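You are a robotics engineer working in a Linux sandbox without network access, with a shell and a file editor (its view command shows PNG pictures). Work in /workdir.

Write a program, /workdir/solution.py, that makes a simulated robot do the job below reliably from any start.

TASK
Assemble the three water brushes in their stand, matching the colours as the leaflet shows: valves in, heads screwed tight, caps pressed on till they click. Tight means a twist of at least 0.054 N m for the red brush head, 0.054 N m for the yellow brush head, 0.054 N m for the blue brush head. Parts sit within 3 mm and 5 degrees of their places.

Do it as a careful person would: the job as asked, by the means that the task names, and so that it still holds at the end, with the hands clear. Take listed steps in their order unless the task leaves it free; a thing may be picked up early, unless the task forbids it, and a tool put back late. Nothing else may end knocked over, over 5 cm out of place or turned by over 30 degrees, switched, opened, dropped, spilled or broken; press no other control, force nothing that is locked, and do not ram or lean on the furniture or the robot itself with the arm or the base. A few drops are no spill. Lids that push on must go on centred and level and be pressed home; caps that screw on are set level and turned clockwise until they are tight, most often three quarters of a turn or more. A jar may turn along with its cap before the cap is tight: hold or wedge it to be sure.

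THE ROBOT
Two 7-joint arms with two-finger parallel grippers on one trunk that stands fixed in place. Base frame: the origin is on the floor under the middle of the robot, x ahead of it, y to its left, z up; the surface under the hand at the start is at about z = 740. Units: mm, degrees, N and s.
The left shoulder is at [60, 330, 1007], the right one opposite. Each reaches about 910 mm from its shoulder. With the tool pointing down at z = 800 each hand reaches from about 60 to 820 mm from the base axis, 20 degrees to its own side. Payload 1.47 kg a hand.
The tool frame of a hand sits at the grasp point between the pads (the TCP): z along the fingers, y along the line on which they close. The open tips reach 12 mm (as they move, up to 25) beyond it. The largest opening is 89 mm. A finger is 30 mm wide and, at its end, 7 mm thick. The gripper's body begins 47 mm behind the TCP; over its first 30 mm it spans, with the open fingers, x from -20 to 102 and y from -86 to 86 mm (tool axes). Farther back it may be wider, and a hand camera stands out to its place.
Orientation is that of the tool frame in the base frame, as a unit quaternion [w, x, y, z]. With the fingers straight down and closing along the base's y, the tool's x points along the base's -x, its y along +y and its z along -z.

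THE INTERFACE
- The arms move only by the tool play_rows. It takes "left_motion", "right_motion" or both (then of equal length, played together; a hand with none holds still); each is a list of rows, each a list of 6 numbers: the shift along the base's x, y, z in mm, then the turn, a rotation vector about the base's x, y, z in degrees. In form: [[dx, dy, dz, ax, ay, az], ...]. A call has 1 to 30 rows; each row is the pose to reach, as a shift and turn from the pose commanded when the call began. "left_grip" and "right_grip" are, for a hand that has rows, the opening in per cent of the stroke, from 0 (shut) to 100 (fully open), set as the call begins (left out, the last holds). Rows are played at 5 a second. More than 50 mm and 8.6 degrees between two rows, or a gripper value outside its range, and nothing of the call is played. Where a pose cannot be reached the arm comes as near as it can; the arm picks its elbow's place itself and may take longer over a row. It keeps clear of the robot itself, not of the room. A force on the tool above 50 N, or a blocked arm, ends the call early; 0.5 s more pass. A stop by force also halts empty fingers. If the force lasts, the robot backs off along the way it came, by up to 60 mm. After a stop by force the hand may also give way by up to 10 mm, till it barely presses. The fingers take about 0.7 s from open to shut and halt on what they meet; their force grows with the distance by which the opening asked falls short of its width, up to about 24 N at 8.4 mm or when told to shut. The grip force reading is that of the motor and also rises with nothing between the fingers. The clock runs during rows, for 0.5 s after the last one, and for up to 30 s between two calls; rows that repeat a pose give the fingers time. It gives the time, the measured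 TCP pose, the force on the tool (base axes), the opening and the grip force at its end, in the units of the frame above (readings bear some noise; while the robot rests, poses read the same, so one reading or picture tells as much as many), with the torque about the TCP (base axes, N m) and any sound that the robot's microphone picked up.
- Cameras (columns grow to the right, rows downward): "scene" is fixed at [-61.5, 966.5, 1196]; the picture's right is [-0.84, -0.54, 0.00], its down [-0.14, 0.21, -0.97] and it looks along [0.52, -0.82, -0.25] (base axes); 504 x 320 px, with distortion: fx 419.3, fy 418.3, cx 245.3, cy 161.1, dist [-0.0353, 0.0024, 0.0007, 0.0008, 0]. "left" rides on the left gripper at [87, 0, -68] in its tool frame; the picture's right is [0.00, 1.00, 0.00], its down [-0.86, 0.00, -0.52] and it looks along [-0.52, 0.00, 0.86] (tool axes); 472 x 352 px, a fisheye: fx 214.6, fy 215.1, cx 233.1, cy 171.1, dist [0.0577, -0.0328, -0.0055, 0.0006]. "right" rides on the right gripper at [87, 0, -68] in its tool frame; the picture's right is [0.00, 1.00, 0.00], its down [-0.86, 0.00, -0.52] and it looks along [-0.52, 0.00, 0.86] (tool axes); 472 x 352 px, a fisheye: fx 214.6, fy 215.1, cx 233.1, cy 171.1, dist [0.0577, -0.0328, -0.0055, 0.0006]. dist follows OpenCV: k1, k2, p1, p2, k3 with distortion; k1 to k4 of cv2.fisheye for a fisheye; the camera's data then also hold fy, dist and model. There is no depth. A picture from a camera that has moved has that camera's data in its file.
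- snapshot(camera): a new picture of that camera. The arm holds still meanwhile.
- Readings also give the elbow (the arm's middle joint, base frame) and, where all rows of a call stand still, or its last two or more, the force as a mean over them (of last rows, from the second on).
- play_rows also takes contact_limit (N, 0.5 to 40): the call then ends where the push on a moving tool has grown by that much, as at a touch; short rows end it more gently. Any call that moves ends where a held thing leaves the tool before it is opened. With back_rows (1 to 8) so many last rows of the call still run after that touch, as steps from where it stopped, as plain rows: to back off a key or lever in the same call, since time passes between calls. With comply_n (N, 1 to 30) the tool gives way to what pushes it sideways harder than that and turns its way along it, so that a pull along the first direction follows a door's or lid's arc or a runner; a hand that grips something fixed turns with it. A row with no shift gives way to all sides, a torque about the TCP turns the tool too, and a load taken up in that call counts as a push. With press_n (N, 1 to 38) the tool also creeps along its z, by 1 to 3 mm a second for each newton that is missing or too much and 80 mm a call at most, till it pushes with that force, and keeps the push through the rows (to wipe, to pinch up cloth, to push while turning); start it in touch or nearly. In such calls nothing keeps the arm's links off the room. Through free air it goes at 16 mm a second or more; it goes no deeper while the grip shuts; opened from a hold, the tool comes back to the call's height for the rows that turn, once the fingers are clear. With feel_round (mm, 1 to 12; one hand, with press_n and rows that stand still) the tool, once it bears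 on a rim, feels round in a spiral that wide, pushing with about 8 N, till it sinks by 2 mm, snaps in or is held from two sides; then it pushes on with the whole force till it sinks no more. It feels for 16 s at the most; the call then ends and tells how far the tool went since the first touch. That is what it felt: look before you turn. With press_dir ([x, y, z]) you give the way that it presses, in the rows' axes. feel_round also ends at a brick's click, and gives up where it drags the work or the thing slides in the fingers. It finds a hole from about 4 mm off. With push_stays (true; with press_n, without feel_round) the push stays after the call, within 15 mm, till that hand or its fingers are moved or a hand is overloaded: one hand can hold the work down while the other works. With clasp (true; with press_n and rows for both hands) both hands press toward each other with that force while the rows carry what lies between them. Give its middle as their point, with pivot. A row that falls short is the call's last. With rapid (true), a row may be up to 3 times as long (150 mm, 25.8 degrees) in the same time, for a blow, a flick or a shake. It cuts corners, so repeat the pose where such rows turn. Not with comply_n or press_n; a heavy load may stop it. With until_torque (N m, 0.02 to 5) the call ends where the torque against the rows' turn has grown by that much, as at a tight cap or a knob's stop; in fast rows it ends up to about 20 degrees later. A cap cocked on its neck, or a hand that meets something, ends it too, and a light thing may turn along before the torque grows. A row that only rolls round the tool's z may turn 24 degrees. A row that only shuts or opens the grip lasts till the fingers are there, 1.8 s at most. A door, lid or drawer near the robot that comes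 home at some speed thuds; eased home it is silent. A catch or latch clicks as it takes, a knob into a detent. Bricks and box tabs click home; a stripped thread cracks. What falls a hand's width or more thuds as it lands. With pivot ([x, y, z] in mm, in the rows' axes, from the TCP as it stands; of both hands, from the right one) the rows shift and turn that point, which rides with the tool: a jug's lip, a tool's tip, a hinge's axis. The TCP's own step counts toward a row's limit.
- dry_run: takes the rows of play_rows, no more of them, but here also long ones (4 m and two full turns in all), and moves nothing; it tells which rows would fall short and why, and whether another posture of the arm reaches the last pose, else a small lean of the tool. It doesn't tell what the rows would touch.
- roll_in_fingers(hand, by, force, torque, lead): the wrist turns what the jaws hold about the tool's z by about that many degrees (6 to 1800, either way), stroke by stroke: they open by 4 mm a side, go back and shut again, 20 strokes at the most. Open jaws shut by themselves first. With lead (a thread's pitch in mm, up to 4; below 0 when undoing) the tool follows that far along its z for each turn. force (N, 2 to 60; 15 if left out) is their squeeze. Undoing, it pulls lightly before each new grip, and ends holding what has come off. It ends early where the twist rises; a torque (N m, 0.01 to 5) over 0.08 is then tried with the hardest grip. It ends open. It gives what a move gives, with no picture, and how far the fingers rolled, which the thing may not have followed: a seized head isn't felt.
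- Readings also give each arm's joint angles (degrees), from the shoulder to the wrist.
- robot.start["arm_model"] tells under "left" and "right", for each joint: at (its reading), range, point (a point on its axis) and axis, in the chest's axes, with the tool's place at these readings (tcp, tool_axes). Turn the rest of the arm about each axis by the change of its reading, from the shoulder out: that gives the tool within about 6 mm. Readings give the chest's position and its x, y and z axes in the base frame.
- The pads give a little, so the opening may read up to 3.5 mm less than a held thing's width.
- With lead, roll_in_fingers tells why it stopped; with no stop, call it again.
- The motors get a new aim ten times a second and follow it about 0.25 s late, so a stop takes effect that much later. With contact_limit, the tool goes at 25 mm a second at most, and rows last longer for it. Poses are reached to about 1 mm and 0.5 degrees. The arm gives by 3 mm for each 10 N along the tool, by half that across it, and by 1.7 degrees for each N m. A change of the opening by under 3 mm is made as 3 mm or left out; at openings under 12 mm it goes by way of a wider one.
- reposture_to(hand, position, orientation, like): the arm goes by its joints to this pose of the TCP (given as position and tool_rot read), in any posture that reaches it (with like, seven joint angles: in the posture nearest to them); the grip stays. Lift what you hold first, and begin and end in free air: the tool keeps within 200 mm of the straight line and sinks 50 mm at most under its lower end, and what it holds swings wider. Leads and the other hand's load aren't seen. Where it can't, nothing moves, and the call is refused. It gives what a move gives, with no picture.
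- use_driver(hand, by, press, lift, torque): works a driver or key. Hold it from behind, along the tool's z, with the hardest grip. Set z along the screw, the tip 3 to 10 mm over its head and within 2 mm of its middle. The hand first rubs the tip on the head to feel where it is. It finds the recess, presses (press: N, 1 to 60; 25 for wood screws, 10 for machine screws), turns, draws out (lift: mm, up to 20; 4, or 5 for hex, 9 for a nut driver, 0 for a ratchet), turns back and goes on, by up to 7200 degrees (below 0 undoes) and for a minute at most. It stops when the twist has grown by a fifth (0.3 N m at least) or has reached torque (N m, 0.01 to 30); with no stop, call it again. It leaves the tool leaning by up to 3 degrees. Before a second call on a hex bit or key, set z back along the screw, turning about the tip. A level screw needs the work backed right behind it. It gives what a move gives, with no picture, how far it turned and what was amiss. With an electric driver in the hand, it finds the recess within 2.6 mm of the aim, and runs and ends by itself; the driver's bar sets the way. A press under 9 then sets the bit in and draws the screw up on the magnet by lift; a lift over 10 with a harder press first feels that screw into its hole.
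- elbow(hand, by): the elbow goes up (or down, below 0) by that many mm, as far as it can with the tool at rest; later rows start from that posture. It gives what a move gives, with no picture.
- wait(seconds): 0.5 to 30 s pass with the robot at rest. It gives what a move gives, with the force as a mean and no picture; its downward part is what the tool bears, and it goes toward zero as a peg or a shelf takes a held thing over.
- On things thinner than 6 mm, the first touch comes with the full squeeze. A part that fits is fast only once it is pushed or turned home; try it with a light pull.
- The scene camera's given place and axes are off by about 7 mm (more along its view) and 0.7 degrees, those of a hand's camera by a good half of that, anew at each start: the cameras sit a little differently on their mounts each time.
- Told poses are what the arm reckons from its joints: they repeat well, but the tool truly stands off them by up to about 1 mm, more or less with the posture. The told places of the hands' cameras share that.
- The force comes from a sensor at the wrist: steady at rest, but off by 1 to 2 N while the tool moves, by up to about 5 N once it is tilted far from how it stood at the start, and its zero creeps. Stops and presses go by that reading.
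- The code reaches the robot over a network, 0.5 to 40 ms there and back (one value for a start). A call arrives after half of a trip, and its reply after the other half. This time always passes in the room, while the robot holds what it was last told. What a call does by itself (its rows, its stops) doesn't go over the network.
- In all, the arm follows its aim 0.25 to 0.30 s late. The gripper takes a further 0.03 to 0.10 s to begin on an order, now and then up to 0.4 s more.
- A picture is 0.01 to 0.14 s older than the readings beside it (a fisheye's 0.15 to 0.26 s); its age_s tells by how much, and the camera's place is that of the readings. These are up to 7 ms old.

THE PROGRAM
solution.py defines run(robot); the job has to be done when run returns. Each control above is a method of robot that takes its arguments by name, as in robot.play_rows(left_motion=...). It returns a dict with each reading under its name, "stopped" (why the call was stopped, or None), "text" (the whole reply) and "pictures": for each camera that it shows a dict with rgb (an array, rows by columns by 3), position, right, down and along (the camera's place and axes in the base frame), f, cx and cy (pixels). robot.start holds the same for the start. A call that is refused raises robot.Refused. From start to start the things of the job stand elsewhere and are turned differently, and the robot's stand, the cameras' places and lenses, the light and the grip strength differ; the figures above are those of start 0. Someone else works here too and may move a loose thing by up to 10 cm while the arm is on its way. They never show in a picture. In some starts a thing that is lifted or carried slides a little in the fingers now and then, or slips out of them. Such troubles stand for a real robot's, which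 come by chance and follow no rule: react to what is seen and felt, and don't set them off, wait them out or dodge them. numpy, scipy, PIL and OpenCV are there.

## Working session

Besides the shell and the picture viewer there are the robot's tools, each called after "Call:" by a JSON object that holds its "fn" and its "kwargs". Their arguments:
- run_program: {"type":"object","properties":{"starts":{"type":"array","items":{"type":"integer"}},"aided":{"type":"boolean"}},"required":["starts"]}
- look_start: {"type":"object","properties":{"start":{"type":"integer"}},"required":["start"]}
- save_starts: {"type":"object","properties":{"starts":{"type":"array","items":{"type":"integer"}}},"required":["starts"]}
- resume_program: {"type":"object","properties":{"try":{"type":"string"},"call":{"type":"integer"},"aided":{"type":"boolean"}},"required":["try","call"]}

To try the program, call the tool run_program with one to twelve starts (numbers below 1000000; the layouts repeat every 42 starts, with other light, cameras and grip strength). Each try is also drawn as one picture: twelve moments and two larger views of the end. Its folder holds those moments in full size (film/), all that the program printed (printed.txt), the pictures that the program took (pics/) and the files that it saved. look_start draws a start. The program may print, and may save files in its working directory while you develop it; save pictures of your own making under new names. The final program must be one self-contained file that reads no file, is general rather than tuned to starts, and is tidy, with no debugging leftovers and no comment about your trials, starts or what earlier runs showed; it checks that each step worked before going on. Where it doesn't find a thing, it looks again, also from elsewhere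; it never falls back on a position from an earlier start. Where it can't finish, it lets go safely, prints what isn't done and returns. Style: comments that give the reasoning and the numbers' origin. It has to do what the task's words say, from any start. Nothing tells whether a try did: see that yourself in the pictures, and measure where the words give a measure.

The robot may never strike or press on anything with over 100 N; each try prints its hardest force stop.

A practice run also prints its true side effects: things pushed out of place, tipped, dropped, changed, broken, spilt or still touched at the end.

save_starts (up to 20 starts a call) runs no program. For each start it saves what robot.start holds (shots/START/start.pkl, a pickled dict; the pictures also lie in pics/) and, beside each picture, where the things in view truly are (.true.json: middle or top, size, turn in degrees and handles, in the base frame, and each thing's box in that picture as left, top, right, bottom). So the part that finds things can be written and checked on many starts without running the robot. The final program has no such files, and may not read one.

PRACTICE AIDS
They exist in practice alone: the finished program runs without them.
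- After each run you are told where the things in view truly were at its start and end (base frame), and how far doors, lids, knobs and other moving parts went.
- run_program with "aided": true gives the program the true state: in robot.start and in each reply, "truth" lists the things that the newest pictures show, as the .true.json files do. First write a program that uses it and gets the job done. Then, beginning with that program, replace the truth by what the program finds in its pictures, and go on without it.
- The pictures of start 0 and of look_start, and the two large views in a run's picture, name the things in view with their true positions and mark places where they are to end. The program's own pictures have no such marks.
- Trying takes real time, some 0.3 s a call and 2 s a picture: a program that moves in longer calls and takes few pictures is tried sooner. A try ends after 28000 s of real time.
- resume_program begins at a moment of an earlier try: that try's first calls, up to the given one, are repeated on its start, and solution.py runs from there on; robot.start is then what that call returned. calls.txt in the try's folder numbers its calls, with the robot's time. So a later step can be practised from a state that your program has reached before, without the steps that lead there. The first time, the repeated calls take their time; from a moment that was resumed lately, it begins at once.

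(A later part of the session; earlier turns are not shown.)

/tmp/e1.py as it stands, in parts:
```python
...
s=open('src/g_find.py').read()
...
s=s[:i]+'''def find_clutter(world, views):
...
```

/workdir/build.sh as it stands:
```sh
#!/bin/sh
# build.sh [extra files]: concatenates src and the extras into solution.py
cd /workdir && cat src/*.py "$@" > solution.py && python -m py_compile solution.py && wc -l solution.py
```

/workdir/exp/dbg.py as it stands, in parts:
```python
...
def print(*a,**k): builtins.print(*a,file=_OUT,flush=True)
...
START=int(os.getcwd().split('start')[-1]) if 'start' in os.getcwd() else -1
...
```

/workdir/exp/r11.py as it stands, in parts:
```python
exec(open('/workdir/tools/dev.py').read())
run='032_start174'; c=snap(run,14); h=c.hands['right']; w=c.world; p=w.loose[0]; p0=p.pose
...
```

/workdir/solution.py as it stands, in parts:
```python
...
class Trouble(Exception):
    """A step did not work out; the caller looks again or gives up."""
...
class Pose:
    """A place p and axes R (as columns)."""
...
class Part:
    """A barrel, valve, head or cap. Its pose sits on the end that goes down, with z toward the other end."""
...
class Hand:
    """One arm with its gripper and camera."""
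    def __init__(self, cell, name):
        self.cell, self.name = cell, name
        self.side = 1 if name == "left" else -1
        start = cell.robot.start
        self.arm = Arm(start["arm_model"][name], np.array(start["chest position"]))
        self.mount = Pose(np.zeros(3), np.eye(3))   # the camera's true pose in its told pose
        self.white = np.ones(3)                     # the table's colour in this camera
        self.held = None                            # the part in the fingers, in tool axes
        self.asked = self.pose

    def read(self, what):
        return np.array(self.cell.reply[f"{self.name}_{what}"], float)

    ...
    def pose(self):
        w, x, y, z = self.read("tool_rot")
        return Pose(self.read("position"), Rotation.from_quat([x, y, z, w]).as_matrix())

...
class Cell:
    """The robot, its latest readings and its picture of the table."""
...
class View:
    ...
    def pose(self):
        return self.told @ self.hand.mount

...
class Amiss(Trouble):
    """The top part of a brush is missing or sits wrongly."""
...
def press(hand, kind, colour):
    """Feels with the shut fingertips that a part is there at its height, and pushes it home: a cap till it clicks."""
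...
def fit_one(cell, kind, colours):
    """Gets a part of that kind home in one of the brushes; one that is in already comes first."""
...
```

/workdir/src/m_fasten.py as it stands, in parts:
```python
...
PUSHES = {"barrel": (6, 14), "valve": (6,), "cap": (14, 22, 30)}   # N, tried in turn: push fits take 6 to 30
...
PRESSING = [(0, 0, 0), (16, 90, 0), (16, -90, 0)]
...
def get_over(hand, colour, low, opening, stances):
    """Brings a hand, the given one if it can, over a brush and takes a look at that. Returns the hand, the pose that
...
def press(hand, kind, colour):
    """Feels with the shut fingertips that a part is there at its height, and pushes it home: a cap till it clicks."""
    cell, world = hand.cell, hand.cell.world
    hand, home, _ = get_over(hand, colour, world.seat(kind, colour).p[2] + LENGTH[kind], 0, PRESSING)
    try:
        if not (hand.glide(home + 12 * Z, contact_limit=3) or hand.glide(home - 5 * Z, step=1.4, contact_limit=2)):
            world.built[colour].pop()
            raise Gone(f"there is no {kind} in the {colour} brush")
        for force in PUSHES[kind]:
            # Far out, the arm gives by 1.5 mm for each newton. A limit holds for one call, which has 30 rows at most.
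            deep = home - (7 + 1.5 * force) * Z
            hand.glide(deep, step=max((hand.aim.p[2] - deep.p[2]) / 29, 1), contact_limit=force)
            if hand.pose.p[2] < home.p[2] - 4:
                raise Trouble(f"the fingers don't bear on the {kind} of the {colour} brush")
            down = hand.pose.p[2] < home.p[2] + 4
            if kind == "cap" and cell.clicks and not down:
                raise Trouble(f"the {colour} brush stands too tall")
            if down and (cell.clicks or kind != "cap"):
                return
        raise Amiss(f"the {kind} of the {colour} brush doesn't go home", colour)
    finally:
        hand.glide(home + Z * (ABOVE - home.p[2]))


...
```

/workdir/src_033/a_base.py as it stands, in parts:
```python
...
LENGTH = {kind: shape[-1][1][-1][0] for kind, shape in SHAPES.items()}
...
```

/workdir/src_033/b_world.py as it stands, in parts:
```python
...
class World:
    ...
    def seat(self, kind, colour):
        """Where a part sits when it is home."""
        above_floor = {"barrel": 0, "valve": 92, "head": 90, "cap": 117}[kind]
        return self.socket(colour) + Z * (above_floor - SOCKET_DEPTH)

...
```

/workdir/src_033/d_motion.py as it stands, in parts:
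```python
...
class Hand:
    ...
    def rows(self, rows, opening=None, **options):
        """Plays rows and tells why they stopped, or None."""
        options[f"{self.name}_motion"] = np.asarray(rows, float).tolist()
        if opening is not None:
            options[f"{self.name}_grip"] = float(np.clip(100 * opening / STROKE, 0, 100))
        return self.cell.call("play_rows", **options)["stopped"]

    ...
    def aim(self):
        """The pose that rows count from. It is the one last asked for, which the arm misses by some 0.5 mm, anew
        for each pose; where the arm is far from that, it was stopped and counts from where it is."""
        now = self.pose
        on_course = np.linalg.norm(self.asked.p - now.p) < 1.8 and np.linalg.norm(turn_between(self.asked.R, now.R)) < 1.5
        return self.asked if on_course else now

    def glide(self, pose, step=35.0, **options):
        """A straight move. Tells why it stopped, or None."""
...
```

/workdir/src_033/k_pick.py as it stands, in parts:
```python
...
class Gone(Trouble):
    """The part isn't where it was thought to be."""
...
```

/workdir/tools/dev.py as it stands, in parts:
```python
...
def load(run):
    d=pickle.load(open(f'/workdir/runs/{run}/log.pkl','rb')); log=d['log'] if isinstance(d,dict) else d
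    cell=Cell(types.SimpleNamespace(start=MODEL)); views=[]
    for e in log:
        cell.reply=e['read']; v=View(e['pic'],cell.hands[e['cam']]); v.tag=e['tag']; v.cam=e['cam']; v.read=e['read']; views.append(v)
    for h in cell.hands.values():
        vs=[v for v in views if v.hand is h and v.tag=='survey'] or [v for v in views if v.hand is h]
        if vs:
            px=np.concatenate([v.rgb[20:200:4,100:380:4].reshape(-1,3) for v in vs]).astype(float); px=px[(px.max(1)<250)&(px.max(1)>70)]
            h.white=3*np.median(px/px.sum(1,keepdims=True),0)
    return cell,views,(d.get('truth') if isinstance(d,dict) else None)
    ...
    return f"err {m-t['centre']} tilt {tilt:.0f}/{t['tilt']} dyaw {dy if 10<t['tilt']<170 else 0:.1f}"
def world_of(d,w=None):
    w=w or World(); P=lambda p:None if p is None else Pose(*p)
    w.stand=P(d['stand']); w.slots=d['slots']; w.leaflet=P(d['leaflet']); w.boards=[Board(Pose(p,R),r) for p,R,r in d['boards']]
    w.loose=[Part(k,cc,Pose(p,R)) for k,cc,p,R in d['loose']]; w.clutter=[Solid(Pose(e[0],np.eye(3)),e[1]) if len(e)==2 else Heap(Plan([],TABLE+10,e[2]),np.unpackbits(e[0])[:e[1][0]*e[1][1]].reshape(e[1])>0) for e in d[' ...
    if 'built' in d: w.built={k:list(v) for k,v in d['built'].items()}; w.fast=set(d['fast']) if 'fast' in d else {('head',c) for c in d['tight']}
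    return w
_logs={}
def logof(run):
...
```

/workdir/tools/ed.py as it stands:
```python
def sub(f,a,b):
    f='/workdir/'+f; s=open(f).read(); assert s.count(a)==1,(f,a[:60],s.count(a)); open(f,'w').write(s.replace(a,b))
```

```bash
cd /workdir; export OMP_NUM_THREADS=1; cat > tools/mkres.py <<'EOF'
# mkres.py RUN PIC START body.py: builds a solution.py that restores the state at a logged picture and runs body(cell)
import sys,pickle,base64,subprocess
run,pic,start,body=sys.argv[1:5]; pic=int(pic)
L=pickle.load(open(f'/workdir/runs/{run}/log.pkl','rb'))['log']; S=pickle.load(open(f'/workdir/shots/{start}/start.pkl','rb'))
st=dict(world=L[pic]['world'],model=S['arm_model'],chest=S['chest position'])
for n in('left','right'):
    e=[e for e in L[:pic+1] if e['cam']==n][-1]; st[n]=dict(mount=e['mount'],white=e['white'],held=e['held'] if e is L[pic] else None)
src=open('/workdir/tools/dev.py').read(); wo=src[src.index('def world_of'):src.index('_logs={}')]
open('/workdir/exp/_res.py','w').write(f'''
import base64
ST=pickle.loads(base64.b64decode({base64.b64encode(pickle.dumps(st))!r}))
{wo}
{open(body).read()}
def _run(robot):
    robot.start['arm_model']=ST['model']; robot.start['chest position']=ST['chest']
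    cell=Cell(robot); world_of(ST['world'],cell.world)
    for n,h in cell.hands.items():
        d=ST[n]; h.mount=Pose(*d['mount']); h.white=d['white']; h.held=d['held'] and Part(*d['held'][:2],Pose(*d['held'][2:]))
    body(cell)
''')
subprocess.run(['/workdir/build.sh','exp/dbg.py','exp/_res.py'])
EOF
cat > exp/body1.py <<'EOF'
def body(cell):
    _g=Hand.glide
    def g(s,pose,*a,**k):
        r=_g(s,pose,*a,**k); print('     glide',k,bool(r),s.pose.p,s.read('wrist_force'),cell.reply['clock']); return r
    Hand.glide=g
    for step in (lambda:press(cell.hands['left'],'cap','red'),lambda:(setattr(cell,'setbacks',4),fit_one(cell,'cap',['yellow']))):
        try: step(); print('OK',cell.clicks)
        except Trouble as t: print('TROUBLE',t,cell.world.built)
    builtins.print(open('trace.txt').read()[-3500:])
EOF
python tools/mkres.py 034_start48 80 48 exp/body1.py
```

```text
2373 solution.py
```

Call:
{"fn": "resume_program", "kwargs": {"try": "034_start48", "call": 618, "aided": true}}

```text
start 48: the program ran to its end; ended at 1130 s after 15 calls; force stops 0; side effects: none; picture: runs/036_start48/film.png
truly, at the start (base frame, mm): water brush stand middle [675.0, 48.0, 758.0], turned -160.0 degrees; red water brush barrel middle [669.0, 225.0, 768.0], turned -110.0 degrees; yellow water brush barrel middle [712.0, 341.0, 768.0], turned -110.0 degrees; blue water brush barrel middle [690.0, 283.0, 768.0], turned -110.0 degrees; flow valve middle [736.0, 191.0, 760.0], turned 171.0 degrees; red brush head middle [694.0, -276.0, 759.0], turned -41.0 degrees; red brush cap middle [732.0, -121.0, 759.0], turned -45.0 degrees; yellow brush head middle [640.0, -143.0, 759.0], turned -53.0 degrees; yellow brush cap middle [668.0, -212.0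, 759.0], turned -41.0 degrees; blue brush head middle [738.0, -170.0, 759.0], turned -66.0 degrees; blue brush cap middle [917.0, -199.0, 750.0], turned 4.0 degrees; water brush parts board middle [735.0, -180.0, 748.0], turned -90.0 degrees
truly, at the end (base frame, mm): water brush stand middle [675.0, 48.0, 758.0], turned -160.0 degrees; red water brush barrel middle [729.0, 63.0, 799.0], turned -161.0 degrees; yellow water brush barrel middle [676.0, 44.0, 799.0], turned -163.0 degrees; blue water brush barrel middle [624.0, 24.0, 799.0], turned -163.0 degrees; red brush head middle [729.0, 63.0, 867.0], turned -116.0 degrees; red brush cap middle [729.0, 63.0, 890.0], turned -112.0 degrees; yellow brush head middle [676.0, 44.0, 868.0], turned -163.0 degrees; yellow brush cap middle [669.0, -214.0, 759.0], turned -41.0 degrees; blue brush head middle [624.0, 25.0, 870.0], turned -124.0 degrees; blue brush cap middle [917.0, -199.0, 750.0], turned 4.0 degrees; water brush parts board middle [735.0, -180.0, 748.0], turned -90.0 degrees; water brush parts board middle [717.0, 273.0, 751.0], turned -110.0 degrees; water brush leaflet middle [981.0, 39.0, 873.0], turned -90.0 degrees; red painting shirt middle [662.0, -487.0, 762.0], its own corners (two of the hem, then the upper outer ends) [[642.0, -529.0, 741.0], [677.0, -494.0, 762.0], [596.0, -571.0, 743.0], [737.0, -519.0, 741.0]], the middle of its top edge [584.0, -387.0, 744.0], 24% lying open
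PRESS cap red t=1104.3
  pic 0 get_over t=1107.2
     sight_brush fit 1.00 [676.5  43.8 776. ]
     brush 0.71 [728.6  62.5 850. ]
   over left [729.1  63.1 939.2] lean 16 [('barrel', [729.0, 63.0, 799.0], 0), ('head', [729.0, 63.0, 867.0], 0), ('cap', [729.0, 64.0, 891.0], 0)]
     glide {'contact_limit': 3} False [729.4  63.6 951.9] [ 0.1 -0.1  0.5] 1110.4
     touch g lim 2 at [729.8  62.9 940.2] short [ 0.7 -0.2  6. ] F [-0.1 -0.1  1.6] w 0.0
     glide {'step': 1.4, 'contact_limit': 2} True [729.8  62.9 940.2] [-0.1 -0.1  1.6] 1113.4
     > play_rows 1117.8 heard: snap | stopped in row 20 (left hand): touch
     touch g lim 14 at [730.4  62.5 938.9] short [ 1.3 -0.6 27.7] F [ 0.  -0.4  2.7] w 0.0
     glide {'step': 1, 'contact_limit': 14} True [730.4  62.5 938.9] [ 0.  -0.4  2.7] 1117.8
     glide {} False [729.4  63.  979.5] [-0.2  0.  -0.1] 1118.8
OK 1
PRESS cap yellow t=1118.8
  pic 1 get_over t=1123.5
     sight_brush fit 1.00 [676.2  43.  776. ]
     brush 0.09 [675.9  42.6 850. ]
   over left [676.2  43.  938.3] lean 0 [('barrel', [676.0, 44.0, 799.0], 0), ('valve', [676.0, 44.0, 851.0], 0), ('head', [676.0, 44.0, 868.0], 0)]
     glide {'contact_limit': 3} False [675.9  42.9 951. ] [-0.2  0.   0.7] 1125.8
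     glide {'step': 1.4, 'contact_limit': 2} False [676.2  43.1 933.8] [ 0.1 -0.2  0.8] 1129.0
  snap 0 t=1129.0 there is no cap in the yellow brush
     glide {} False [676.2  42.7 981. ] [-0.1 -0.4  0.4] 1130.0
TROUBLE there is no cap in the yellow brush {'red': ['barrel', 'valve', 'head', 'cap'], 'yellow': ['barrel', 'valve', 'head'], 'blue': ['barrel', 'valve', 'head']}

9 fast; clock 1130.0 real 33 cpu 2
```

```bash
cd /workdir; export OMP_NUM_THREADS=1; cat > exp/body1.py <<'EOF'
def body(cell):
    _g=Hand.glide
    def g(s,pose,*a,**k):
        r=_g(s,pose,*a,**k)
        if k.get('contact_limit',0)>3: print('     glide',k,bool(r),s.pose.p,s.read('wrist_force'),cell.reply['clock'])
        return r
    Hand.glide=g
    for pushes in ((11,22,30),(17,24,30)):
        PUSHES['cap']=pushes; cell.clicks=0
        try: press(cell.hands['left'],'cap','red'); print('OK',cell.clicks)
        except Trouble as t: print('TROUBLE',t,cell.world.built)
    builtins.print(''.join(l for l in open('trace.txt') if 'touch g' not in l)[-3500:])
EOF
python tools/mkres.py 034_start48 80 48 exp/body1.py
```

```text
2376 solution.py
```

Call:
{"fn": "resume_program", "kwargs": {"try": "034_start48", "call": 618, "aided": true}}

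```text
start 48: the program ran to its end; ended at 1141 s after 18 calls; force stops 0; side effects: none; picture: runs/037_start48/film.png
truly, at the start (base frame, mm): water brush stand middle [675.0, 48.0, 758.0], turned -160.0 degrees; red water brush barrel middle [669.0, 225.0, 768.0], turned -110.0 degrees; yellow water brush barrel middle [712.0, 341.0, 768.0], turned -110.0 degrees; blue water brush barrel middle [690.0, 283.0, 768.0], turned -110.0 degrees; flow valve middle [736.0, 191.0, 760.0], turned 171.0 degrees; red brush head middle [694.0, -276.0, 759.0], turned -41.0 degrees; red brush cap middle [732.0, -121.0, 759.0], turned -45.0 degrees; yellow brush head middle [640.0, -143.0, 759.0], turned -53.0 degrees; yellow brush cap middle [668.0, -212.0, 759.0], turned -41.0 degrees; blue brush head middle [738.0, -170.0, 759.0], turned -66.0 degrees; blue brush cap middle [917.0, -199.0, 750.0], turned 4.0 degrees; water brush parts board middle [735.0, -180.0, 748.0], turned -90.0 degrees
truly, at the end (base frame, mm): water brush stand middle [675.0, 48.0, 758.0], turned -160.0 degrees; red water brush barrel middle [728.0, 64.0, 799.0], turned -160.0 degrees; yellow water brush barrel middle [676.0, 44.0, 799.0], turned -163.0 degrees; blue water brush barrel middle [624.0, 25.0, 799.0], turned -163.0 degrees; red brush head middle [728.0, 64.0, 867.0], turned -115.0 degrees; red brush cap middle [728.0, 64.0, 890.0], turned -112.0 degrees; yellow brush head middle [676.0, 44.0, 868.0], turned -163.0 degrees; yellow brush cap middle [669.0, -214.0, 759.0], turned -41.0 degrees; blue brush head middle [624.0, 25.0, 870.0], turned -123.0 degrees; blue brush cap middle [917.0, -199.0, 750.0], turned 4.0 degrees; water brush leaflet middle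 [981.0, 39.0, 873.0], turned -90.0 degrees; water brush parts board middle [717.0, 273.0, 751.0], turned -110.0 degrees; water brush parts board middle [735.0, -180.0, 748.0], turned -90.0 degrees; red painting shirt middle [662.0, -487.0, 762.0], its own corners (two of the hem, then the upper outer ends) [[642.0, -529.0, 741.0], [677.0, -494.0, 762.0], [596.0, -571.0, 743.0], [737.0, -519.0, 741.0]], the middle of its top edge [584.0, -387.0, 744.0], 24% lying open
PRESS cap red t=1104.3
  pic 0 get_over t=1107.1
     sight_brush fit 1.00 [676.5  43.8 776. ]
     brush 0.77 [728.6  62.5 850. ]
   over left [729.1  63.  939.2] lean 16 [('barrel', [729.0, 63.0, 799.0], 0), ('head', [729.0, 63.0, 867.0], 0), ('cap', [729.0, 64.0, 891.0], 0)]
     glide {'step': 1, 'contact_limit': 11} True [729.9  62.8 939.9] [ 0.  -0.2  3.3] 1117.0
     glide {'step': np.float64(1.402198314759391), 'contact_limit': 22} True [735.1  60.4 939.2] [-0.1 -0.2  2.8] 1121.9
     glide {'step': np.float64(1.791853487161567), 'contact_limit': 30} True [738.6  59.3 938.5] [ 0.2 -0.1  3.9] 1127.0
  snap 0 t=1127.0 the cap of the red brush doesn't go home
TROUBLE the cap of the red brush doesn't go home {'red': ['barrel', 'valve', 'head', 'cap'], 'yellow': ['barrel', 'valve', 'head'], 'blue': ['barrel', 'valve', 'head']}
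PRESS cap red t=1128.0
  pic 1 get_over t=1130.8
     sight_brush fit 1.00 [676.5  43.7 776. ]
     brush 0.77 [728.   62.4 850. ]
   over left [729.1  63.  939.2] lean 16 [('barrel', [728.0, 64.0, 799.0], 0), ('head', [728.0, 64.0, 867.0], 0), ('cap', [728.0, 64.0, 891.0], 0)]
     > play_rows 1140.4 heard: snap | stopped in row 20 (left hand): touch
     glide {'step': np.float64(1.143577621592742), 'contact_limit': 17} True [732.3  61.3 938.7] [-0.2 -0.5  2.6] 1140.4
OK 1

9 fast; clock 1141.4 real 62 cpu 1
```

```bash
cd /workdir; export OMP_NUM_THREADS=1; cat > exp/body1.py <<'EOF'
def body(cell):
    hand=cell.hands['left']; world=cell.world
    hand,home,_=get_over(hand,'red',world.seat('cap','red').p[2]+LENGTH['cap'],0,PRESSING)
    for force,k in ((11,0),(22,0),(22,0),(22,1),(30,1),(30,0)):
        hand.glide(home+12*Z,contact_limit=3); hand.glide(home-5*Z,step=1.4,contact_limit=2)
        deep=home-(7+1.5*force)*(Z+k*home.axis*[1,1,0])
        r=hand.glide(deep,step=max((hand.aim.p[2]-deep.p[2])/27,1),contact_limit=force)
        print('PUSH',force,k,bool(r),hand.pose.p-home.p,hand.read('wrist_force'),cell.clicks)
    hand.glide(home+40*Z)
    builtins.print(''.join(l for l in open('trace.txt') if 'touch ' not in l)[-3500:])
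EOF
python tools/mkres.py 034_start48 80 48 exp/body1.py
```

```text
2374 solution.py
```

Call:
{"fn": "resume_program", "kwargs": {"try": "034_start48", "call": 618, "aided": true}}

```text
start 48: the program ran to its end; ended at 1158 s after 23 calls; force stops 0; side effects: none; picture: runs/038_start48/film.png
truly, at the start (base frame, mm): water brush stand middle [675.0, 48.0, 758.0], turned -160.0 degrees; red water brush barrel middle [669.0, 225.0, 768.0], turned -110.0 degrees; yellow water brush barrel middle [712.0, 341.0, 768.0], turned -110.0 degrees; blue water brush barrel middle [690.0, 283.0, 768.0], turned -110.0 degrees; flow valve middle [736.0, 191.0, 760.0], turned 171.0 degrees; red brush head middle [694.0, -276.0, 759.0], turned -41.0 degrees; red brush cap middle [732.0, -121.0, 759.0], turned -45.0 degrees; yellow brush head middle [640.0, -143.0, 759.0], turned -53.0 degrees; yellow brush cap middle [668.0, -212.0, 759.0], turned -41.0 degrees; blue brush head middle [738.0, -170.0, 759.0], turned -66.0 degrees; blue brush cap middle [917.0, -199.0, 750.0], turned 4.0 degrees; water brush parts board middle [735.0, -180.0, 748.0], turned -90.0 degrees
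truly, at the end (base frame, mm): water brush stand middle [675.0, 48.0, 758.0], turned -160.0 degrees; red water brush barrel middle [728.0, 64.0, 799.0], turned -160.0 degrees; yellow water brush barrel middle [676.0, 44.0, 799.0], turned -163.0 degrees; blue water brush barrel middle [624.0, 24.0, 799.0], turned -163.0 degrees; red brush head middle [728.0, 64.0, 867.0], turned -115.0 degrees; red brush cap middle [728.0, 64.0, 891.0], turned -111.0 degrees; yellow brush head middle [676.0, 44.0, 868.0], turned -163.0 degrees; yellow brush cap middle [669.0, -214.0, 759.0], turned -41.0 degrees; blue brush head middle [624.0, 25.0, 870.0], turned -123.0 degrees; blue brush cap middle [917.0, -199.0, 750.0], turned 4.0 degrees; water brush leaflet middle [981.0, 39.0, 873.0], turned -90.0 degrees; water brush parts board middle [717.0, 273.0, 751.0], turned -110.0 degrees; water brush parts board middle [735.0, -180.0, 748.0], turned -90.0 degrees; red painting shirt middle [662.0, -487.0, 762.0], its own corners (two of the hem, then the upper outer ends) [[642.0, -529.0, 741.0], [677.0, -494.0, 762.0], [596.0, -571.0, 743.0], [737.0, -519.0, 741.0]], the middle of its top edge [584.0, -387.0, 744.0], 24% lying open
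  pic 0 get_over t=1107.2
     sight_brush fit 1.00 [676.5  43.8 776. ]
     brush 0.77 [728.6  62.5 850. ]
   over left [729.1  63.  939.2] lean 16 [('barrel', [729.0, 63.0, 799.0], 0), ('head', [729.0, 63.0, 867.0], 0), ('cap', [729.0, 64.0, 891.0], 0)]
PUSH 11 0 True [ 1.2  -0.59  0.46] [-0.3 -0.3  2.8] 0
     > play_rows 1117.9 heard: snap
PUSH 22 0 True [ 4.9  -2.49  0.86] [ 0.  -0.1  2.4] 1
PUSH 22 0 True [ 5.   -1.29  0.76] [0.  0.  2.4] 1
PUSH 22 1 True [-0.9   0.61  0.86] [ 0.  -0.4  2.9] 1
PUSH 30 1 True [-1.8   0.61  0.66] [ 0.1 -0.4  3.4] 1
PUSH 30 0 True [ 7.   -3.09  0.46] [-0.2  0.1  3.2] 1

9 fast; clock 1158.5 real 93 cpu 1
```

```bash
cd /workdir; export OMP_NUM_THREADS=1; python - <<'EOF'
exec(open('tools/ed.py').read())
sub('src/m_fasten.py','''        if not (hand.glide(home + 12 * Z, contact_limit=3) or hand.glide(home - 5 * Z, step=1.4, contact_limit=2)):
            world.built[colour].pop()
            raise Gone(f"there is no {kind} in the {colour} brush")
        for force in PUSHES[kind]:
            # Far out, the arm gives by 1.5 mm for each newton. A limit holds for one call, which has 30 rows at most.
            deep = home - (7 + 1.5 * force) * Z
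''','''        for force in PUSHES[kind]:
            if not (hand.glide(home + 12 * Z, contact_limit=3) or hand.glide(home - 7 * Z, step=1.4, contact_limit=2)):
                world.built[colour].pop()
                raise Gone(f"there is no {kind} in the {colour} brush")
            # Far out, the arm gives by 1.5 mm for each newton, and leaning fingers swing outward as it does; aiming
            # inward keeps the push straight. A limit holds for one call only, so this must fit in its 30 rows.
            deep = home - (7 + 1.5 * force) * (Z + home.axis * [0.85, 0.85, 0])
''')
sub('src/m_fasten.py','step=max((hand.aim.p[2] - deep.p[2]) / 29, 1)','step=max(np.linalg.norm(hand.aim.p - deep.p) / 29, 1)')
EOF
cat > exp/body1.py <<'EOF'
def body(cell):
    _g=Hand.glide
    def g(s,pose,*a,**k):
        r=_g(s,pose,*a,**k)
        if k.get('contact_limit',0)>3: print('     glide',k,bool(r),s.pose.p,s.read('wrist_force'),cell.reply['clock'])
        return r
    Hand.glide=g
    time.sleep(time.time()%1)
    for n in range(2):
        cell.clicks=0
        try: press(cell.hands['left'],'cap','red'); print('OK',cell.clicks)
        except Trouble as t: print('TROUBLE',t)
    builtins.print(''.join(l for l in open('trace.txt') if 'touch g' not in l and 'fit' not in l)[-3500:])
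EOF
python tools/mkres.py 034_start48 80 48 exp/body1.py
```

```text
2378 solution.py
```

Call:
{"fn": "resume_program", "kwargs": {"try": "034_start48", "call": 618, "aided": true}}

```text
start 48: the program ran to its end; ended at 1149 s after 22 calls; force stops 0; side effects: none; picture: runs/039_start48/film.png
truly, at the start (base frame, mm): water brush stand middle [675.0, 48.0, 758.0], turned -160.0 degrees; red water brush barrel middle [669.0, 225.0, 768.0], turned -110.0 degrees; yellow water brush barrel middle [712.0, 341.0, 768.0], turned -110.0 degrees; blue water brush barrel middle [690.0, 283.0, 768.0], turned -110.0 degrees; flow valve middle [736.0, 191.0, 760.0], turned 171.0 degrees; red brush head middle [694.0, -276.0, 759.0], turned -41.0 degrees; red brush cap middle [732.0, -121.0, 759.0], turned -45.0 degrees; yellow brush head middle [640.0, -143.0, 759.0], turned -53.0 degrees; yellow brush cap middle [668.0, -212.0, 759.0], turned -41.0 degrees; blue brush head middle [738.0, -170.0, 759.0], turned -66.0 degrees; blue brush cap middle [917.0, -199.0, 750.0], turned 4.0 degrees; water brush parts board middle [735.0, -180.0, 748.0], turned -90.0 degrees
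truly, at the end (base frame, mm): water brush stand middle [675.0, 48.0, 758.0], turned -160.0 degrees; red water brush barrel middle [728.0, 63.0, 799.0], turned -162.0 degrees; yellow water brush barrel middle [676.0, 44.0, 799.0], turned -163.0 degrees; blue water brush barrel middle [624.0, 24.0, 799.0], turned -163.0 degrees; red brush head middle [728.0, 63.0, 867.0], turned -117.0 degrees; red brush cap middle [728.0, 63.0, 890.0], turned -112.0 degrees; yellow brush head middle [676.0, 44.0, 868.0], turned -163.0 degrees; yellow brush cap middle [669.0, -214.0, 759.0], turned -41.0 degrees; blue brush head middle [624.0, 25.0, 870.0], turned -123.0 degrees; blue brush cap middle [917.0, -199.0, 750.0], turned 4.0 degrees; water brush leaflet middle [981.0, 39.0, 873.0], turned -90.0 degrees; water brush parts board middle [717.0, 273.0, 751.0], turned -110.0 degrees; water brush parts board middle [735.0, -180.0, 748.0], turned -90.0 degrees; red painting shirt middle [662.0, -487.0, 762.0], its own corners (two of the hem, then the upper outer ends) [[642.0, -529.0, 741.0], [677.0, -494.0, 762.0], [596.0, -571.0, 743.0], [737.0, -519.0, 741.0]], the middle of its top edge [584.0, -387.0, 744.0], 24% lying open
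PRESS cap red t=1104.3
  pic 0 get_over t=1107.4
     brush 0.77 [728.7  62.6 850. ]
   over left [729.1  63.1 939.2] lean 16 [('barrel', [729.0, 63.0, 799.0], 0), ('head', [729.0, 63.0, 867.0], 0), ('cap', [729.0, 64.0, 891.0], 0)]
     > play_rows 1117.6 heard: snap | stopped in row 20 (left hand): touch
     glide {'step': np.float64(1.0240477722790213), 'contact_limit': 14} True [728.4  62.9 938.8] [0.1 0.  2.5] 1117.6
OK 1
PRESS cap red t=1118.6
  pic 1 get_over t=1121.3
     brush 0.76 [728.3  62.6 850. ]
   over left [728.7  63.  939.2] lean 16 [('barrel', [729.0, 63.0, 799.0], 0), ('head', [729.0, 63.0, 867.0], 0), ('cap', [729.0, 63.0, 890.0], 0)]
     glide {'step': 1, 'contact_limit': 14} True [728.8  62.3 938.9] [0.  0.1 3.1] 1130.8
     glide {'step': np.float64(1.402019350453167), 'contact_limit': 22} True [728.   62.5 939. ] [ 0.2 -0.2  2.7] 1139.5
     glide {'step': np.float64(1.8375085207881157), 'contact_limit': 30} True [728.3  63.1 938.8] [ 0.  -0.2  2.8] 1148.3
  snap 0 t=1148.3 the cap of the red brush doesn't go home
TROUBLE the cap of the red brush doesn't go home

9 fast; clock 1149.3 real 63 cpu 1
```

```bash
cd /workdir; export OMP_NUM_THREADS=1; python - <<'EOF'
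exec(open('tools/ed.py').read())
sub('src/m_fasten.py','''                return
        raise Amiss(f"the {kind} of the {colour} brush doesn't go home", colour)
''','''                return
        if down:   # it may be fast all the same, and pulling at it would lift the whole brush
            raise Trouble(f"the {colour} cap doesn't click")
        raise Amiss(f"the {kind} of the {colour} brush doesn't go home", colour)
''')
EOF
./build.sh; sed -n '/^def press/,/^def screw/p;/^def fit_one/,/^def assemble/p' solution.py; grep -n "truth\|pickle\|open(\|import " solution.py; python -m pyflakes solution.py 2>/dev/null; rm -rf src_040; cp -r src src_040; cp solution.py solution_040.py; cat src/f_fit.py src/g_find.py
```

```text
2216 solution.py
def press(hand, kind, colour):
    """Feels with the shut fingertips that a part is there at its height, and pushes it home: a cap till it clicks."""
    cell, world = hand.cell, hand.cell.world
    hand, home, _ = get_over(hand, colour, world.seat(kind, colour).p[2] + LENGTH[kind], 0, PRESSING)
    try:
        for force in PUSHES[kind]:
            if not (hand.glide(home + 12 * Z, contact_limit=3) or hand.glide(home - 7 * Z, step=1.4, contact_limit=2)):
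                world.built[colour].pop()
                raise Gone(f"there is no {kind} in the {colour} brush")
            # Far out, the arm gives by 1.5 mm for each newton, and leaning fingers swing outward as it does; aiming
            # inward keeps the push straight. A limit holds for one call only, so this must fit in its 30 rows.
            deep = home - (7 + 1.5 * force) * (Z + home.axis * [0.85, 0.85, 0])
            hand.glide(deep, step=max(np.linalg.norm(hand.aim.p - deep.p) / 29, 1), contact_limit=force)
            if hand.pose.p[2] < home.p[2] - 4:
                raise Trouble(f"the fingers don't bear on the {kind} of the {colour} brush")
            down = hand.pose.p[2] < home.p[2] + 4
            if kind == "cap" and cell.clicks and not down:
                raise Trouble(f"the {colour} brush stands too tall")
            if down and (cell.clicks or kind != "cap"):
                return
        if down:   # it may be fast all the same, and pulling at it would lift the whole brush
            raise Trouble(f"the {colour} cap doesn't click")
        raise Amiss(f"the {kind} of the {colour} brush doesn't go home", colour)
    finally:
        hand.glide(home + Z * (ABOVE - home.p[2]))


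def screw(hand, colour):
def fit_one(cell, kind, colours):
    """Gets a part of that kind home in one of the brushes; one that is in already comes first."""
    world = cell.world
    colour = next((colour for colour in colours if kind in world.built[colour]), colours[0])
    hand = cell.nearest_first(world.socket(colour).p)[0]
    if kind not in world.built[colour]:
        cell.clicks = 0
        if cell.setbacks % 5 == 4:   # a part that can't be had may be in its place after all; the fingers will tell
            world.built[colour].append(kind)
        else:
            hand, colour = bring(cell, kind, colours)
    if kind == "head":
        screw(hand, colour)
    else:
        press(hand, kind, colour)
    world.fast.add((kind, colour))
    cell.clicks = 0


def assemble(cell):
5:import copy
6:import functools
7:import itertools
9:import cv2
10:import numpy as np
11:from scipy.optimize import least_squares
12:from scipy.spatial.transform import Rotation


# ---------------------------------------------------------------- laying a known shape over its edges in pictures

def outline(pieces, pose, view):
    """The visible outline of convex pieces stacked along z: points in their axes, outward normals, and materials."""
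    eye = pose.local(view.pose.p)
    axes = frame(np.mean([vertices.mean(axis=0) for vertices, _ in pieces], axis=0) - eye, unit([1, 0.37, 0.11]))

    def flat(points):   # as a pinhole camera that looks straight at the thing would see it
        v = (points - eye) @ axes
        return v[:, :2] / v[:, 2:]

    loops = [vertices[cv2.convexHull(flat(vertices).astype(np.float32), returnPoints=False).ravel()] for vertices, _ in pieces]
    loops = [np.vstack([loop, loop[:1]]) for loop in loops]
    depth = [np.abs(vertices[:, 2].mean() - eye[2]) for vertices, _ in pieces]
    points, normals, materials = [], [], []
    for i, loop in enumerate(loops):
        along = np.r_[0, np.cumsum(np.linalg.norm(np.diff(view.project(pose(loop)), axis=0), axis=1))]
        steps = np.arange(0.5, along[-1], 2.0)
        here, ahead = (np.column_stack([np.interp(s, along, loop[:, k]) for k in range(3)]) for s in (steps, steps + 0.4))
        for j, other in enumerate(loops):
            if j != i and (depth[j] < depth[i] or pieces[j][1] == pieces[i][1]):
                rim = flat(other)
                outward = unit(np.diff(rim, axis=0) + 1e-12)[:, ::-1] * [1, -1]
                shown = ((flat(here)[:, None] - rim[:-1]) * outward).sum(axis=2).max(axis=1) > 0.5 / view.focal[0]
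                here, ahead = here[shown], ahead[shown]
        points.append(here)
        normals.append(unit(view.project(pose(ahead)) - view.project(pose(here)) + 1e-9)[:, ::-1] * [1, -1])
        materials += [pieces[i][1]] * len(here)
    return np.vstack(points), np.vstack(normals), np.array(materials, object)


def edges(view, pixels, normals, materials, reach):
    """Along each normal, the offset of the nearest strong edge that has the material inside, and how clear it is."""
    steps = np.arange(-reach - 2, reach + 2.1, 0.5)
    lines = pixels[:, None] + steps[:, None] * normals[:, None]
    rgb = sample(view.map("rgb"), lines)
    slope = np.zeros(lines.shape[:2])
    slope[:, 1:-1] = np.linalg.norm(rgb[:, 2:] - rgb[:, :-2], axis=2) / (rgb.mean(axis=(1, 2))[:, None] + 25)
    right_way = np.full_like(slope, 0.4)
    for material in set(materials) - {None}:
        likeness = sample(view.map(material), lines[materials == material])
        right_way[materials == material, 4:-4] = np.clip(likeness[:, :-8] - likeness[:, 8:], 0.02, 1)
    merit = np.sqrt(slope) * right_way * np.exp(-0.7 * (steps / reach) ** 2)
    merit[:, 1:-1] *= (slope[:, 1:-1] >= slope[:, 2:]) & (slope[:, 1:-1] >= slope[:, :-2])
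    rows, best = np.arange(len(pixels)), merit[:, 4:-4].argmax(axis=1) + 4
    before, peak, after = (slope[rows, best + k] for k in (-1, 0, 1))
    offset = steps[best] + 0.25 * np.clip((before - after) / (before - 2 * peak + after - 1e-9), -2, 2)
    return offset, ramp(peak, 0.04, 0.14) * right_way[rows, best] * (merit[rows, best] > 0)


def shows(view, points, solids):
    """Which points are hidden neither by the hand nor by the given solids."""
    shown = view.at("free", points) > 0.99
    for solid in solids:
        shown &= ~solid.blocks(points, view.pose.p)
    return shown


def fit(pieces, pose, views, slack, pivot=np.zeros(3), reach=5.0, solids=(), masked=True):
    """Moves a shape until its outline lies on edges in all views. Slack tells how far (one sigma: mm along, then
    degrees about, its own axes) the given pose may be off at the pivot; reach is the first search's, in pixels.
    Returns the pose, and the share of the outline that then has an edge."""
    def moved(change):
        R = turn(change[3:], 1.0)
        return pose @ Pose(pivot + change[:3] - R @ pivot, R)

    change, slack, support = np.zeros(6), np.maximum(slack, 1e-3), 0.0
    for radius in np.round(2 * np.geomspace(reach, 1.5, int(np.log2(reach) * 2))) / 2:
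        now = moved(change)
        slopes, offsets, clear = [np.zeros((0, 6))], [[]], [[]]
        for view in views:
            points, normals, materials = outline(pieces, now, view)
            keep = shows(view, now(points), solids) if masked and len(points) else np.ones(len(points), bool)
            if keep.any():
                points, normals = points[keep], normals[keep]
                pixels, *shifted = view.project(now(points) + np.vstack([np.zeros(3), 0.1 * pose.R.T])[:, None])
                offset, clearness = edges(view, pixels, normals, materials[keep], radius)
                per_mm = ((shifted - pixels) * normals).sum(axis=2).T / 0.1
                slopes.append(np.hstack([per_mm, np.radians(np.cross((now(points) - now(pivot)) @ pose.R, per_mm))]))
                offsets.append(offset)
                clear.append(clearness)
        J, offsets, clear = np.vstack(slopes), np.concatenate(offsets), np.concatenate(clear)
        if not len(offsets):
            break
        step = np.zeros(6)
        for width in (radius, radius / 2, radius / 3):   # reweighting lets go of edges that belong to other things
            weights = clear / (1 + ((offsets - J @ step) / width) ** 2) ** 2
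            step = np.linalg.solve((J.T * weights) @ J + np.diag(slack ** -2), (J.T * weights) @ offsets - change / slack ** 2)
        change = change + step
        support = float((ramp(clear, 0, 0.35) * ramp(np.abs(offsets - J @ step), 1.4, 0.6)).mean())
    return moved(change), support


def best_fit(pieces, poses, *arguments, clearly=0.04):
    """A fit from each of several first guesses; a later guess has to be clearly better than the first."""
    fits = [fit(pieces, pose, *arguments) for pose in poses]
    best = max(fits, key=lambda result: result[1])
    return best if best[1] > fits[0][1] + clearly else fits[0]


# ---------------------------------------------------------------- finding the fixtures

class Plan:
    """The work area from above, on a grid with x down the rows and y along them."""
    LOW, HIGH = np.array([330.0, -660.0]), np.array([990.0, 600.0])

    def __init__(self, views, z, step=2.0):
        self.views, self.step = views, step
        x, y = np.meshgrid(*(np.arange(a, b, step) for a, b in zip(self.LOW, self.HIGH)), indexing="ij")
        self.points = np.dstack([x, y, np.full_like(x, z)])
        self.pixels = [view.project(self.points) for view in views]
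        # A near view counts for more than a far one.
        self.weights = [(sample(view.map("free"), pixels) > 0.99) * (300 / np.linalg.norm(self.points - view.pose.p, axis=2)) ** 3
                        for view, pixels in zip(views, self.pixels)]

    def layers(self, name):
        return [sample(view.map(name), pixels) for view, pixels in zip(self.views, self.pixels)]

    def mean(self, name):
        total = sum(weight * layer for weight, layer in zip(self.weights, self.layers(name)))
        return (total / (sum(self.weights) + 0.01)).astype(np.float32)

    def spots(self, name, inner, outer):
        """How much a disc of the material stands out from a ring that begins at the outer radius."""
        reach = int((outer + 4) / self.step)
        radius = self.step * np.hypot(*np.mgrid[-reach:reach + 1, -reach:reach + 1])
        disc, around = radius <= inner, (radius >= outer) & (radius <= outer + 4)
        return cv2.filter2D(self.mean(name), -1, disc / disc.sum() - around / around.sum())

    def peaks(self, score, apart, least, most, heights=None):
        """The best (score, point) pairs that lie apart."""
        score, found = score.copy(), []
        points = self.points if heights is None else np.dstack([self.points[..., :2], heights])
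        while len(found) < most and score.max() > least:
            at = np.unravel_index(score.argmax(), score.shape)
            found.append((float(score[at]), points[at]))
            cv2.circle(score, (int(at[1]), int(at[0])), int(apart / self.step), -1, -1)
        return found


def table_colour(views):
    """The table fills most of a view from high up, so the median tint of its well-lit pixels is the table's."""
    pixels = np.concatenate([view.rgb[20:200:4, 100:380:4].reshape(-1, 3) for view in views]).astype(float)
    pixels = pixels[(pixels.max(axis=1) < 250) & (pixels.max(axis=1) > 50)]
    return 3 * np.median(pixels / pixels.sum(axis=1, keepdims=True), axis=0)


def stand_marks(world):
    """The dots, and the mouths of the sockets that are still empty."""
    marks = [(ring(DOT_RADIUS, DOT_HEIGHT, x, DOT_OFFSET), colour) for colour, x in world.slots.items()]
    return marks + [(corners([x, 0, 0], [*SOCKET_SIZE, 0]), "dark") for colour, x in world.slots.items() if not world.built[colour]]


def dot_rows(view):
    """Where one view shows a red, a yellow and a blue dot in a row at the sockets' pitch, as (stand, slots) pairs."""
    plan = Plan([view], STAND_TOP)
    for dots in itertools.product(*(plan.peaks(plan.spots(colour, 6, 10), 15, 0.15, 6) for colour in COLOURS)):
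        for order, sign in itertools.product(((0, 1, 2), (1, 0, 2), (0, 2, 1)), (1, -1)):
            a, b, c = (dots[i][1] for i in order)
            if np.linalg.norm(a + c - 2 * b) < 10 and abs(np.linalg.norm(c - a) - 2 * SOCKET_PITCH) < 9:
                R = frame(Z, sign * (c - a))
                yield (Pose((a + b + c) / 3 - DOT_OFFSET * R[:, 1], R),
                       {COLOURS[i]: sign * (place - 1) * SOCKET_PITCH for place, i in enumerate(order)})


def find_stand(world, views):
    """Takes the row of dots that the most views bear out; the leaflet's print has such rows too. Each view gets
    its own fit, since a camera may not be calibrated yet. Tells if the stand was found."""
    options = []
    for pose, slots in itertools.chain(*map(dot_rows, views)):
        if slots == world.slots or not world.slots:
            trial = copy.copy(world)
            trial.stand, trial.slots = pose, slots
            fits = [fit(stand_marks(trial), pose, [view], [8, 8, 0, 0, 0, 3], reach=9, solids=trial.brush_solids()) for view in views]
            options.append((sum(support ** 3 for _, support in fits), fits, slots))
    if not options or max(option[0] for option in options) < 0.5:
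        return False
    _, fits, world.slots = max(options, key=lambda option: option[0])
    world.stand = max(zip(fits, views), key=lambda pair: pair[0][1] ** 2 * pair[1].scale(pair[0][0].p))[0][0]
    return True


def calibrate(hand, far, close):
    """Finds how the camera sits on the hand: the dots must be in the same place from every view. Tells if all close
    views agree, which they don't if the stand was moved."""
    world = hand.cell.world

    def unpack(x):
        return Pose(x[:3], turn(x[3:6], 1.0)), world.stand.nudged([x[6], x[7], 0, 0, 0, x[8]])

    def misses(x):   # in units of the 0.4 mm that the arm's pose is good to; the mount is good to 5 mm and 0.6 degrees
        mount, stand = unpack(x)
        return np.concatenate([(view.project(stand(dot), view.told @ mount) - pixel) / view.scale(stand.p) / 0.4
                               for view, dot, pixel in sightings] + [x[:3] / 5, x[3:6] / 0.6])

    for _ in range(2):   # the first round's mount helps to find the dots that it missed
        sightings = []
        for view, (colour, x) in itertools.product(far + close, world.slots.items()):
            dot = Pose(world.stand([x, DOT_OFFSET, DOT_HEIGHT]), world.stand.R)
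            if shows(view, dot(ring(DOT_RADIUS + 2)), []).all():
                # The camera may sit over 10 mm off, along its view too, which changes the dot's size.
                guesses = [dot + shift for shift in grid((0, -9, 9), (0, -9, 9), [0])]
                seen, support = best_fit([(ring(DOT_RADIUS), colour)], guesses, [view], [8, 8, 8, 0, 0, 0], np.zeros(3), 6 * view.scale(dot.p))
                if support > 0.8:
                    sightings.append((view, [x, DOT_OFFSET, DOT_HEIGHT], view.project(seen.p)))
        if len(sightings) < 6:
            return False
        solution = least_squares(misses, np.zeros(9), loss="soft_l1", f_scale=2)
        hand.mount, world.stand = unpack(solution.x)
        for view in far + close:
            view.maps.pop("free")
    sizes = np.linalg.norm(solution.fun[:-6].reshape(-1, 2), axis=1)
    agreeing = [view for (view, _, _), size in zip(sightings, sizes) if size < 6]
    return len(close) >= 4 and all(view in agreeing for view in close)


def find_boards(views):
    """Squares of wood with bare table round them; the edges on top tell rails from pegs, and which way they run."""
    plan = Plan(views, BOARD_TOP, 4.0)
    wood = np.maximum(plan.mean("wood"), 0.6 * plan.mean("colourful"))
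    yaws, scores = np.arange(0, 90, 3), []
    for yaw in yaws:
        out = np.abs(grid(range(-42, 43), range(-42, 43)) * plan.step @ turn(Z, yaw)[:2, :2]).max(axis=1).reshape(85, 85) - Board.SIZE / 2
        inside, outside = (out < 0) & (out > -30), (out > 0) & (out < 16)
        scores.append(cv2.filter2D(wood, -1, inside / inside.sum() - outside / outside.sum()))
    boards = []
    for _, point in plan.peaks(np.max(scores, axis=0), 190, 0.5, 2):
        row, column = np.round((point[:2] - plan.LOW) / plan.step).astype(int)
        pose = Pose(point, turn(Z, yaws[np.argmax([score[row, column] for score in scores])]))
        best = sorted(views, key=lambda view: -view.scale(point))[:3]
        pose, _ = fit(Board(pose, False).pieces()[:1], pose, best, [4, 4, 0, 0, 0, 3])
        options = [Board(pose.nudged([0, 0, 0, 0, 0, yaw]), railed) for railed in (True, False) for yaw in (0, 90, 180, 270)]
        boards.append(max(options, key=lambda board: fit(board.pieces()[1:], board.pose, best, np.zeros(6), reach=1.5)[1]))
    return boards


def find_leaflet(views):
    """The leaning plane on which the print looks the same from all views, and the stretch of it that has print."""
    prints = []
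    for view in views:
        grey = np.log(view.map("rgb").min(axis=2) + 15)
        prints.append((cv2.GaussianBlur(grey, (0, 0), 1.3) - cv2.GaussianBlur(grey, (0, 0), 6)).clip(-0.15, 0.15) * view.map("free"))

    def sheet(x, yaw):
        return Pose([x, 0, TABLE], turn(Z, yaw) @ turn(Y, LEAFLET_LEAN) @ np.column_stack([-Y, Z, -X]))

    def agreement(x, yaw, step):
        across = np.arange(-500, 500, step)
        points = sheet(x, yaw)(grid(across, np.arange(45, 150, step), [0]))
        layers = np.array([sample(image, view.project(points)) for image, view in zip(prints, views)])
        return across, (layers.sum(axis=0) ** 2 - (layers ** 2).sum(axis=0)).reshape(len(across), -1).sum(axis=1)

    best = max(grid(np.arange(620, 940, 8), np.arange(-12, 13, 3)), key=lambda place: agreement(*place, 9)[1].sum())
    best = max(best + grid(np.arange(-8, 9, 2), np.arange(-3, 3.1, 0.75)), key=lambda place: agreement(*place, 5)[1].sum())
    across, printed = agreement(*best, 2)
    printed = np.sqrt(np.maximum(printed, 0))
    width = int(LEAFLET_SIZE[0] / 2) - 10   # the print has a margin of 10 mm
    middle = across[np.convolve(printed, np.ones(width), "same").argmax()]
    # The print is lopsided, so the sheet's own edges have the last word.
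    paper = [(corners([0, LEAFLET_SIZE[1] / 2, 0], [*LEAFLET_SIZE, 0]), None)]
    fits = [fit(paper, sheet(*best).nudged([middle + shift, 0, 0, 0, 0, 0]), views, [6, 1, 1, 0, 0.5, 0], reach=3)
            for shift in range(-36, 37, 8)]
    return max(fits, key=lambda result: result[1])[0]


def find_clutter(world, views):
    """Heaps of whatever else is big and colourful."""
    plan = Plan(views, TABLE + 10, 3.0)
    strange = (plan.mean("colourful") > 0.6) & (plan.mean("wood") < 0.4) & could_lie_at(world, plan.points)
    for solid in world.solids():
        if solid not in world.clutter:
            strange[strange] = solid.distance(plan.points[strange]) > 3
    wide = cv2.morphologyEx(strange.astype(np.uint8), cv2.MORPH_OPEN, cv2.getStructuringElement(cv2.MORPH_ELLIPSE, (13, 13)))
    count, labels = cv2.connectedComponents(wide)
    return [Heap(plan, labels == label) for label in range(1, count)]
```

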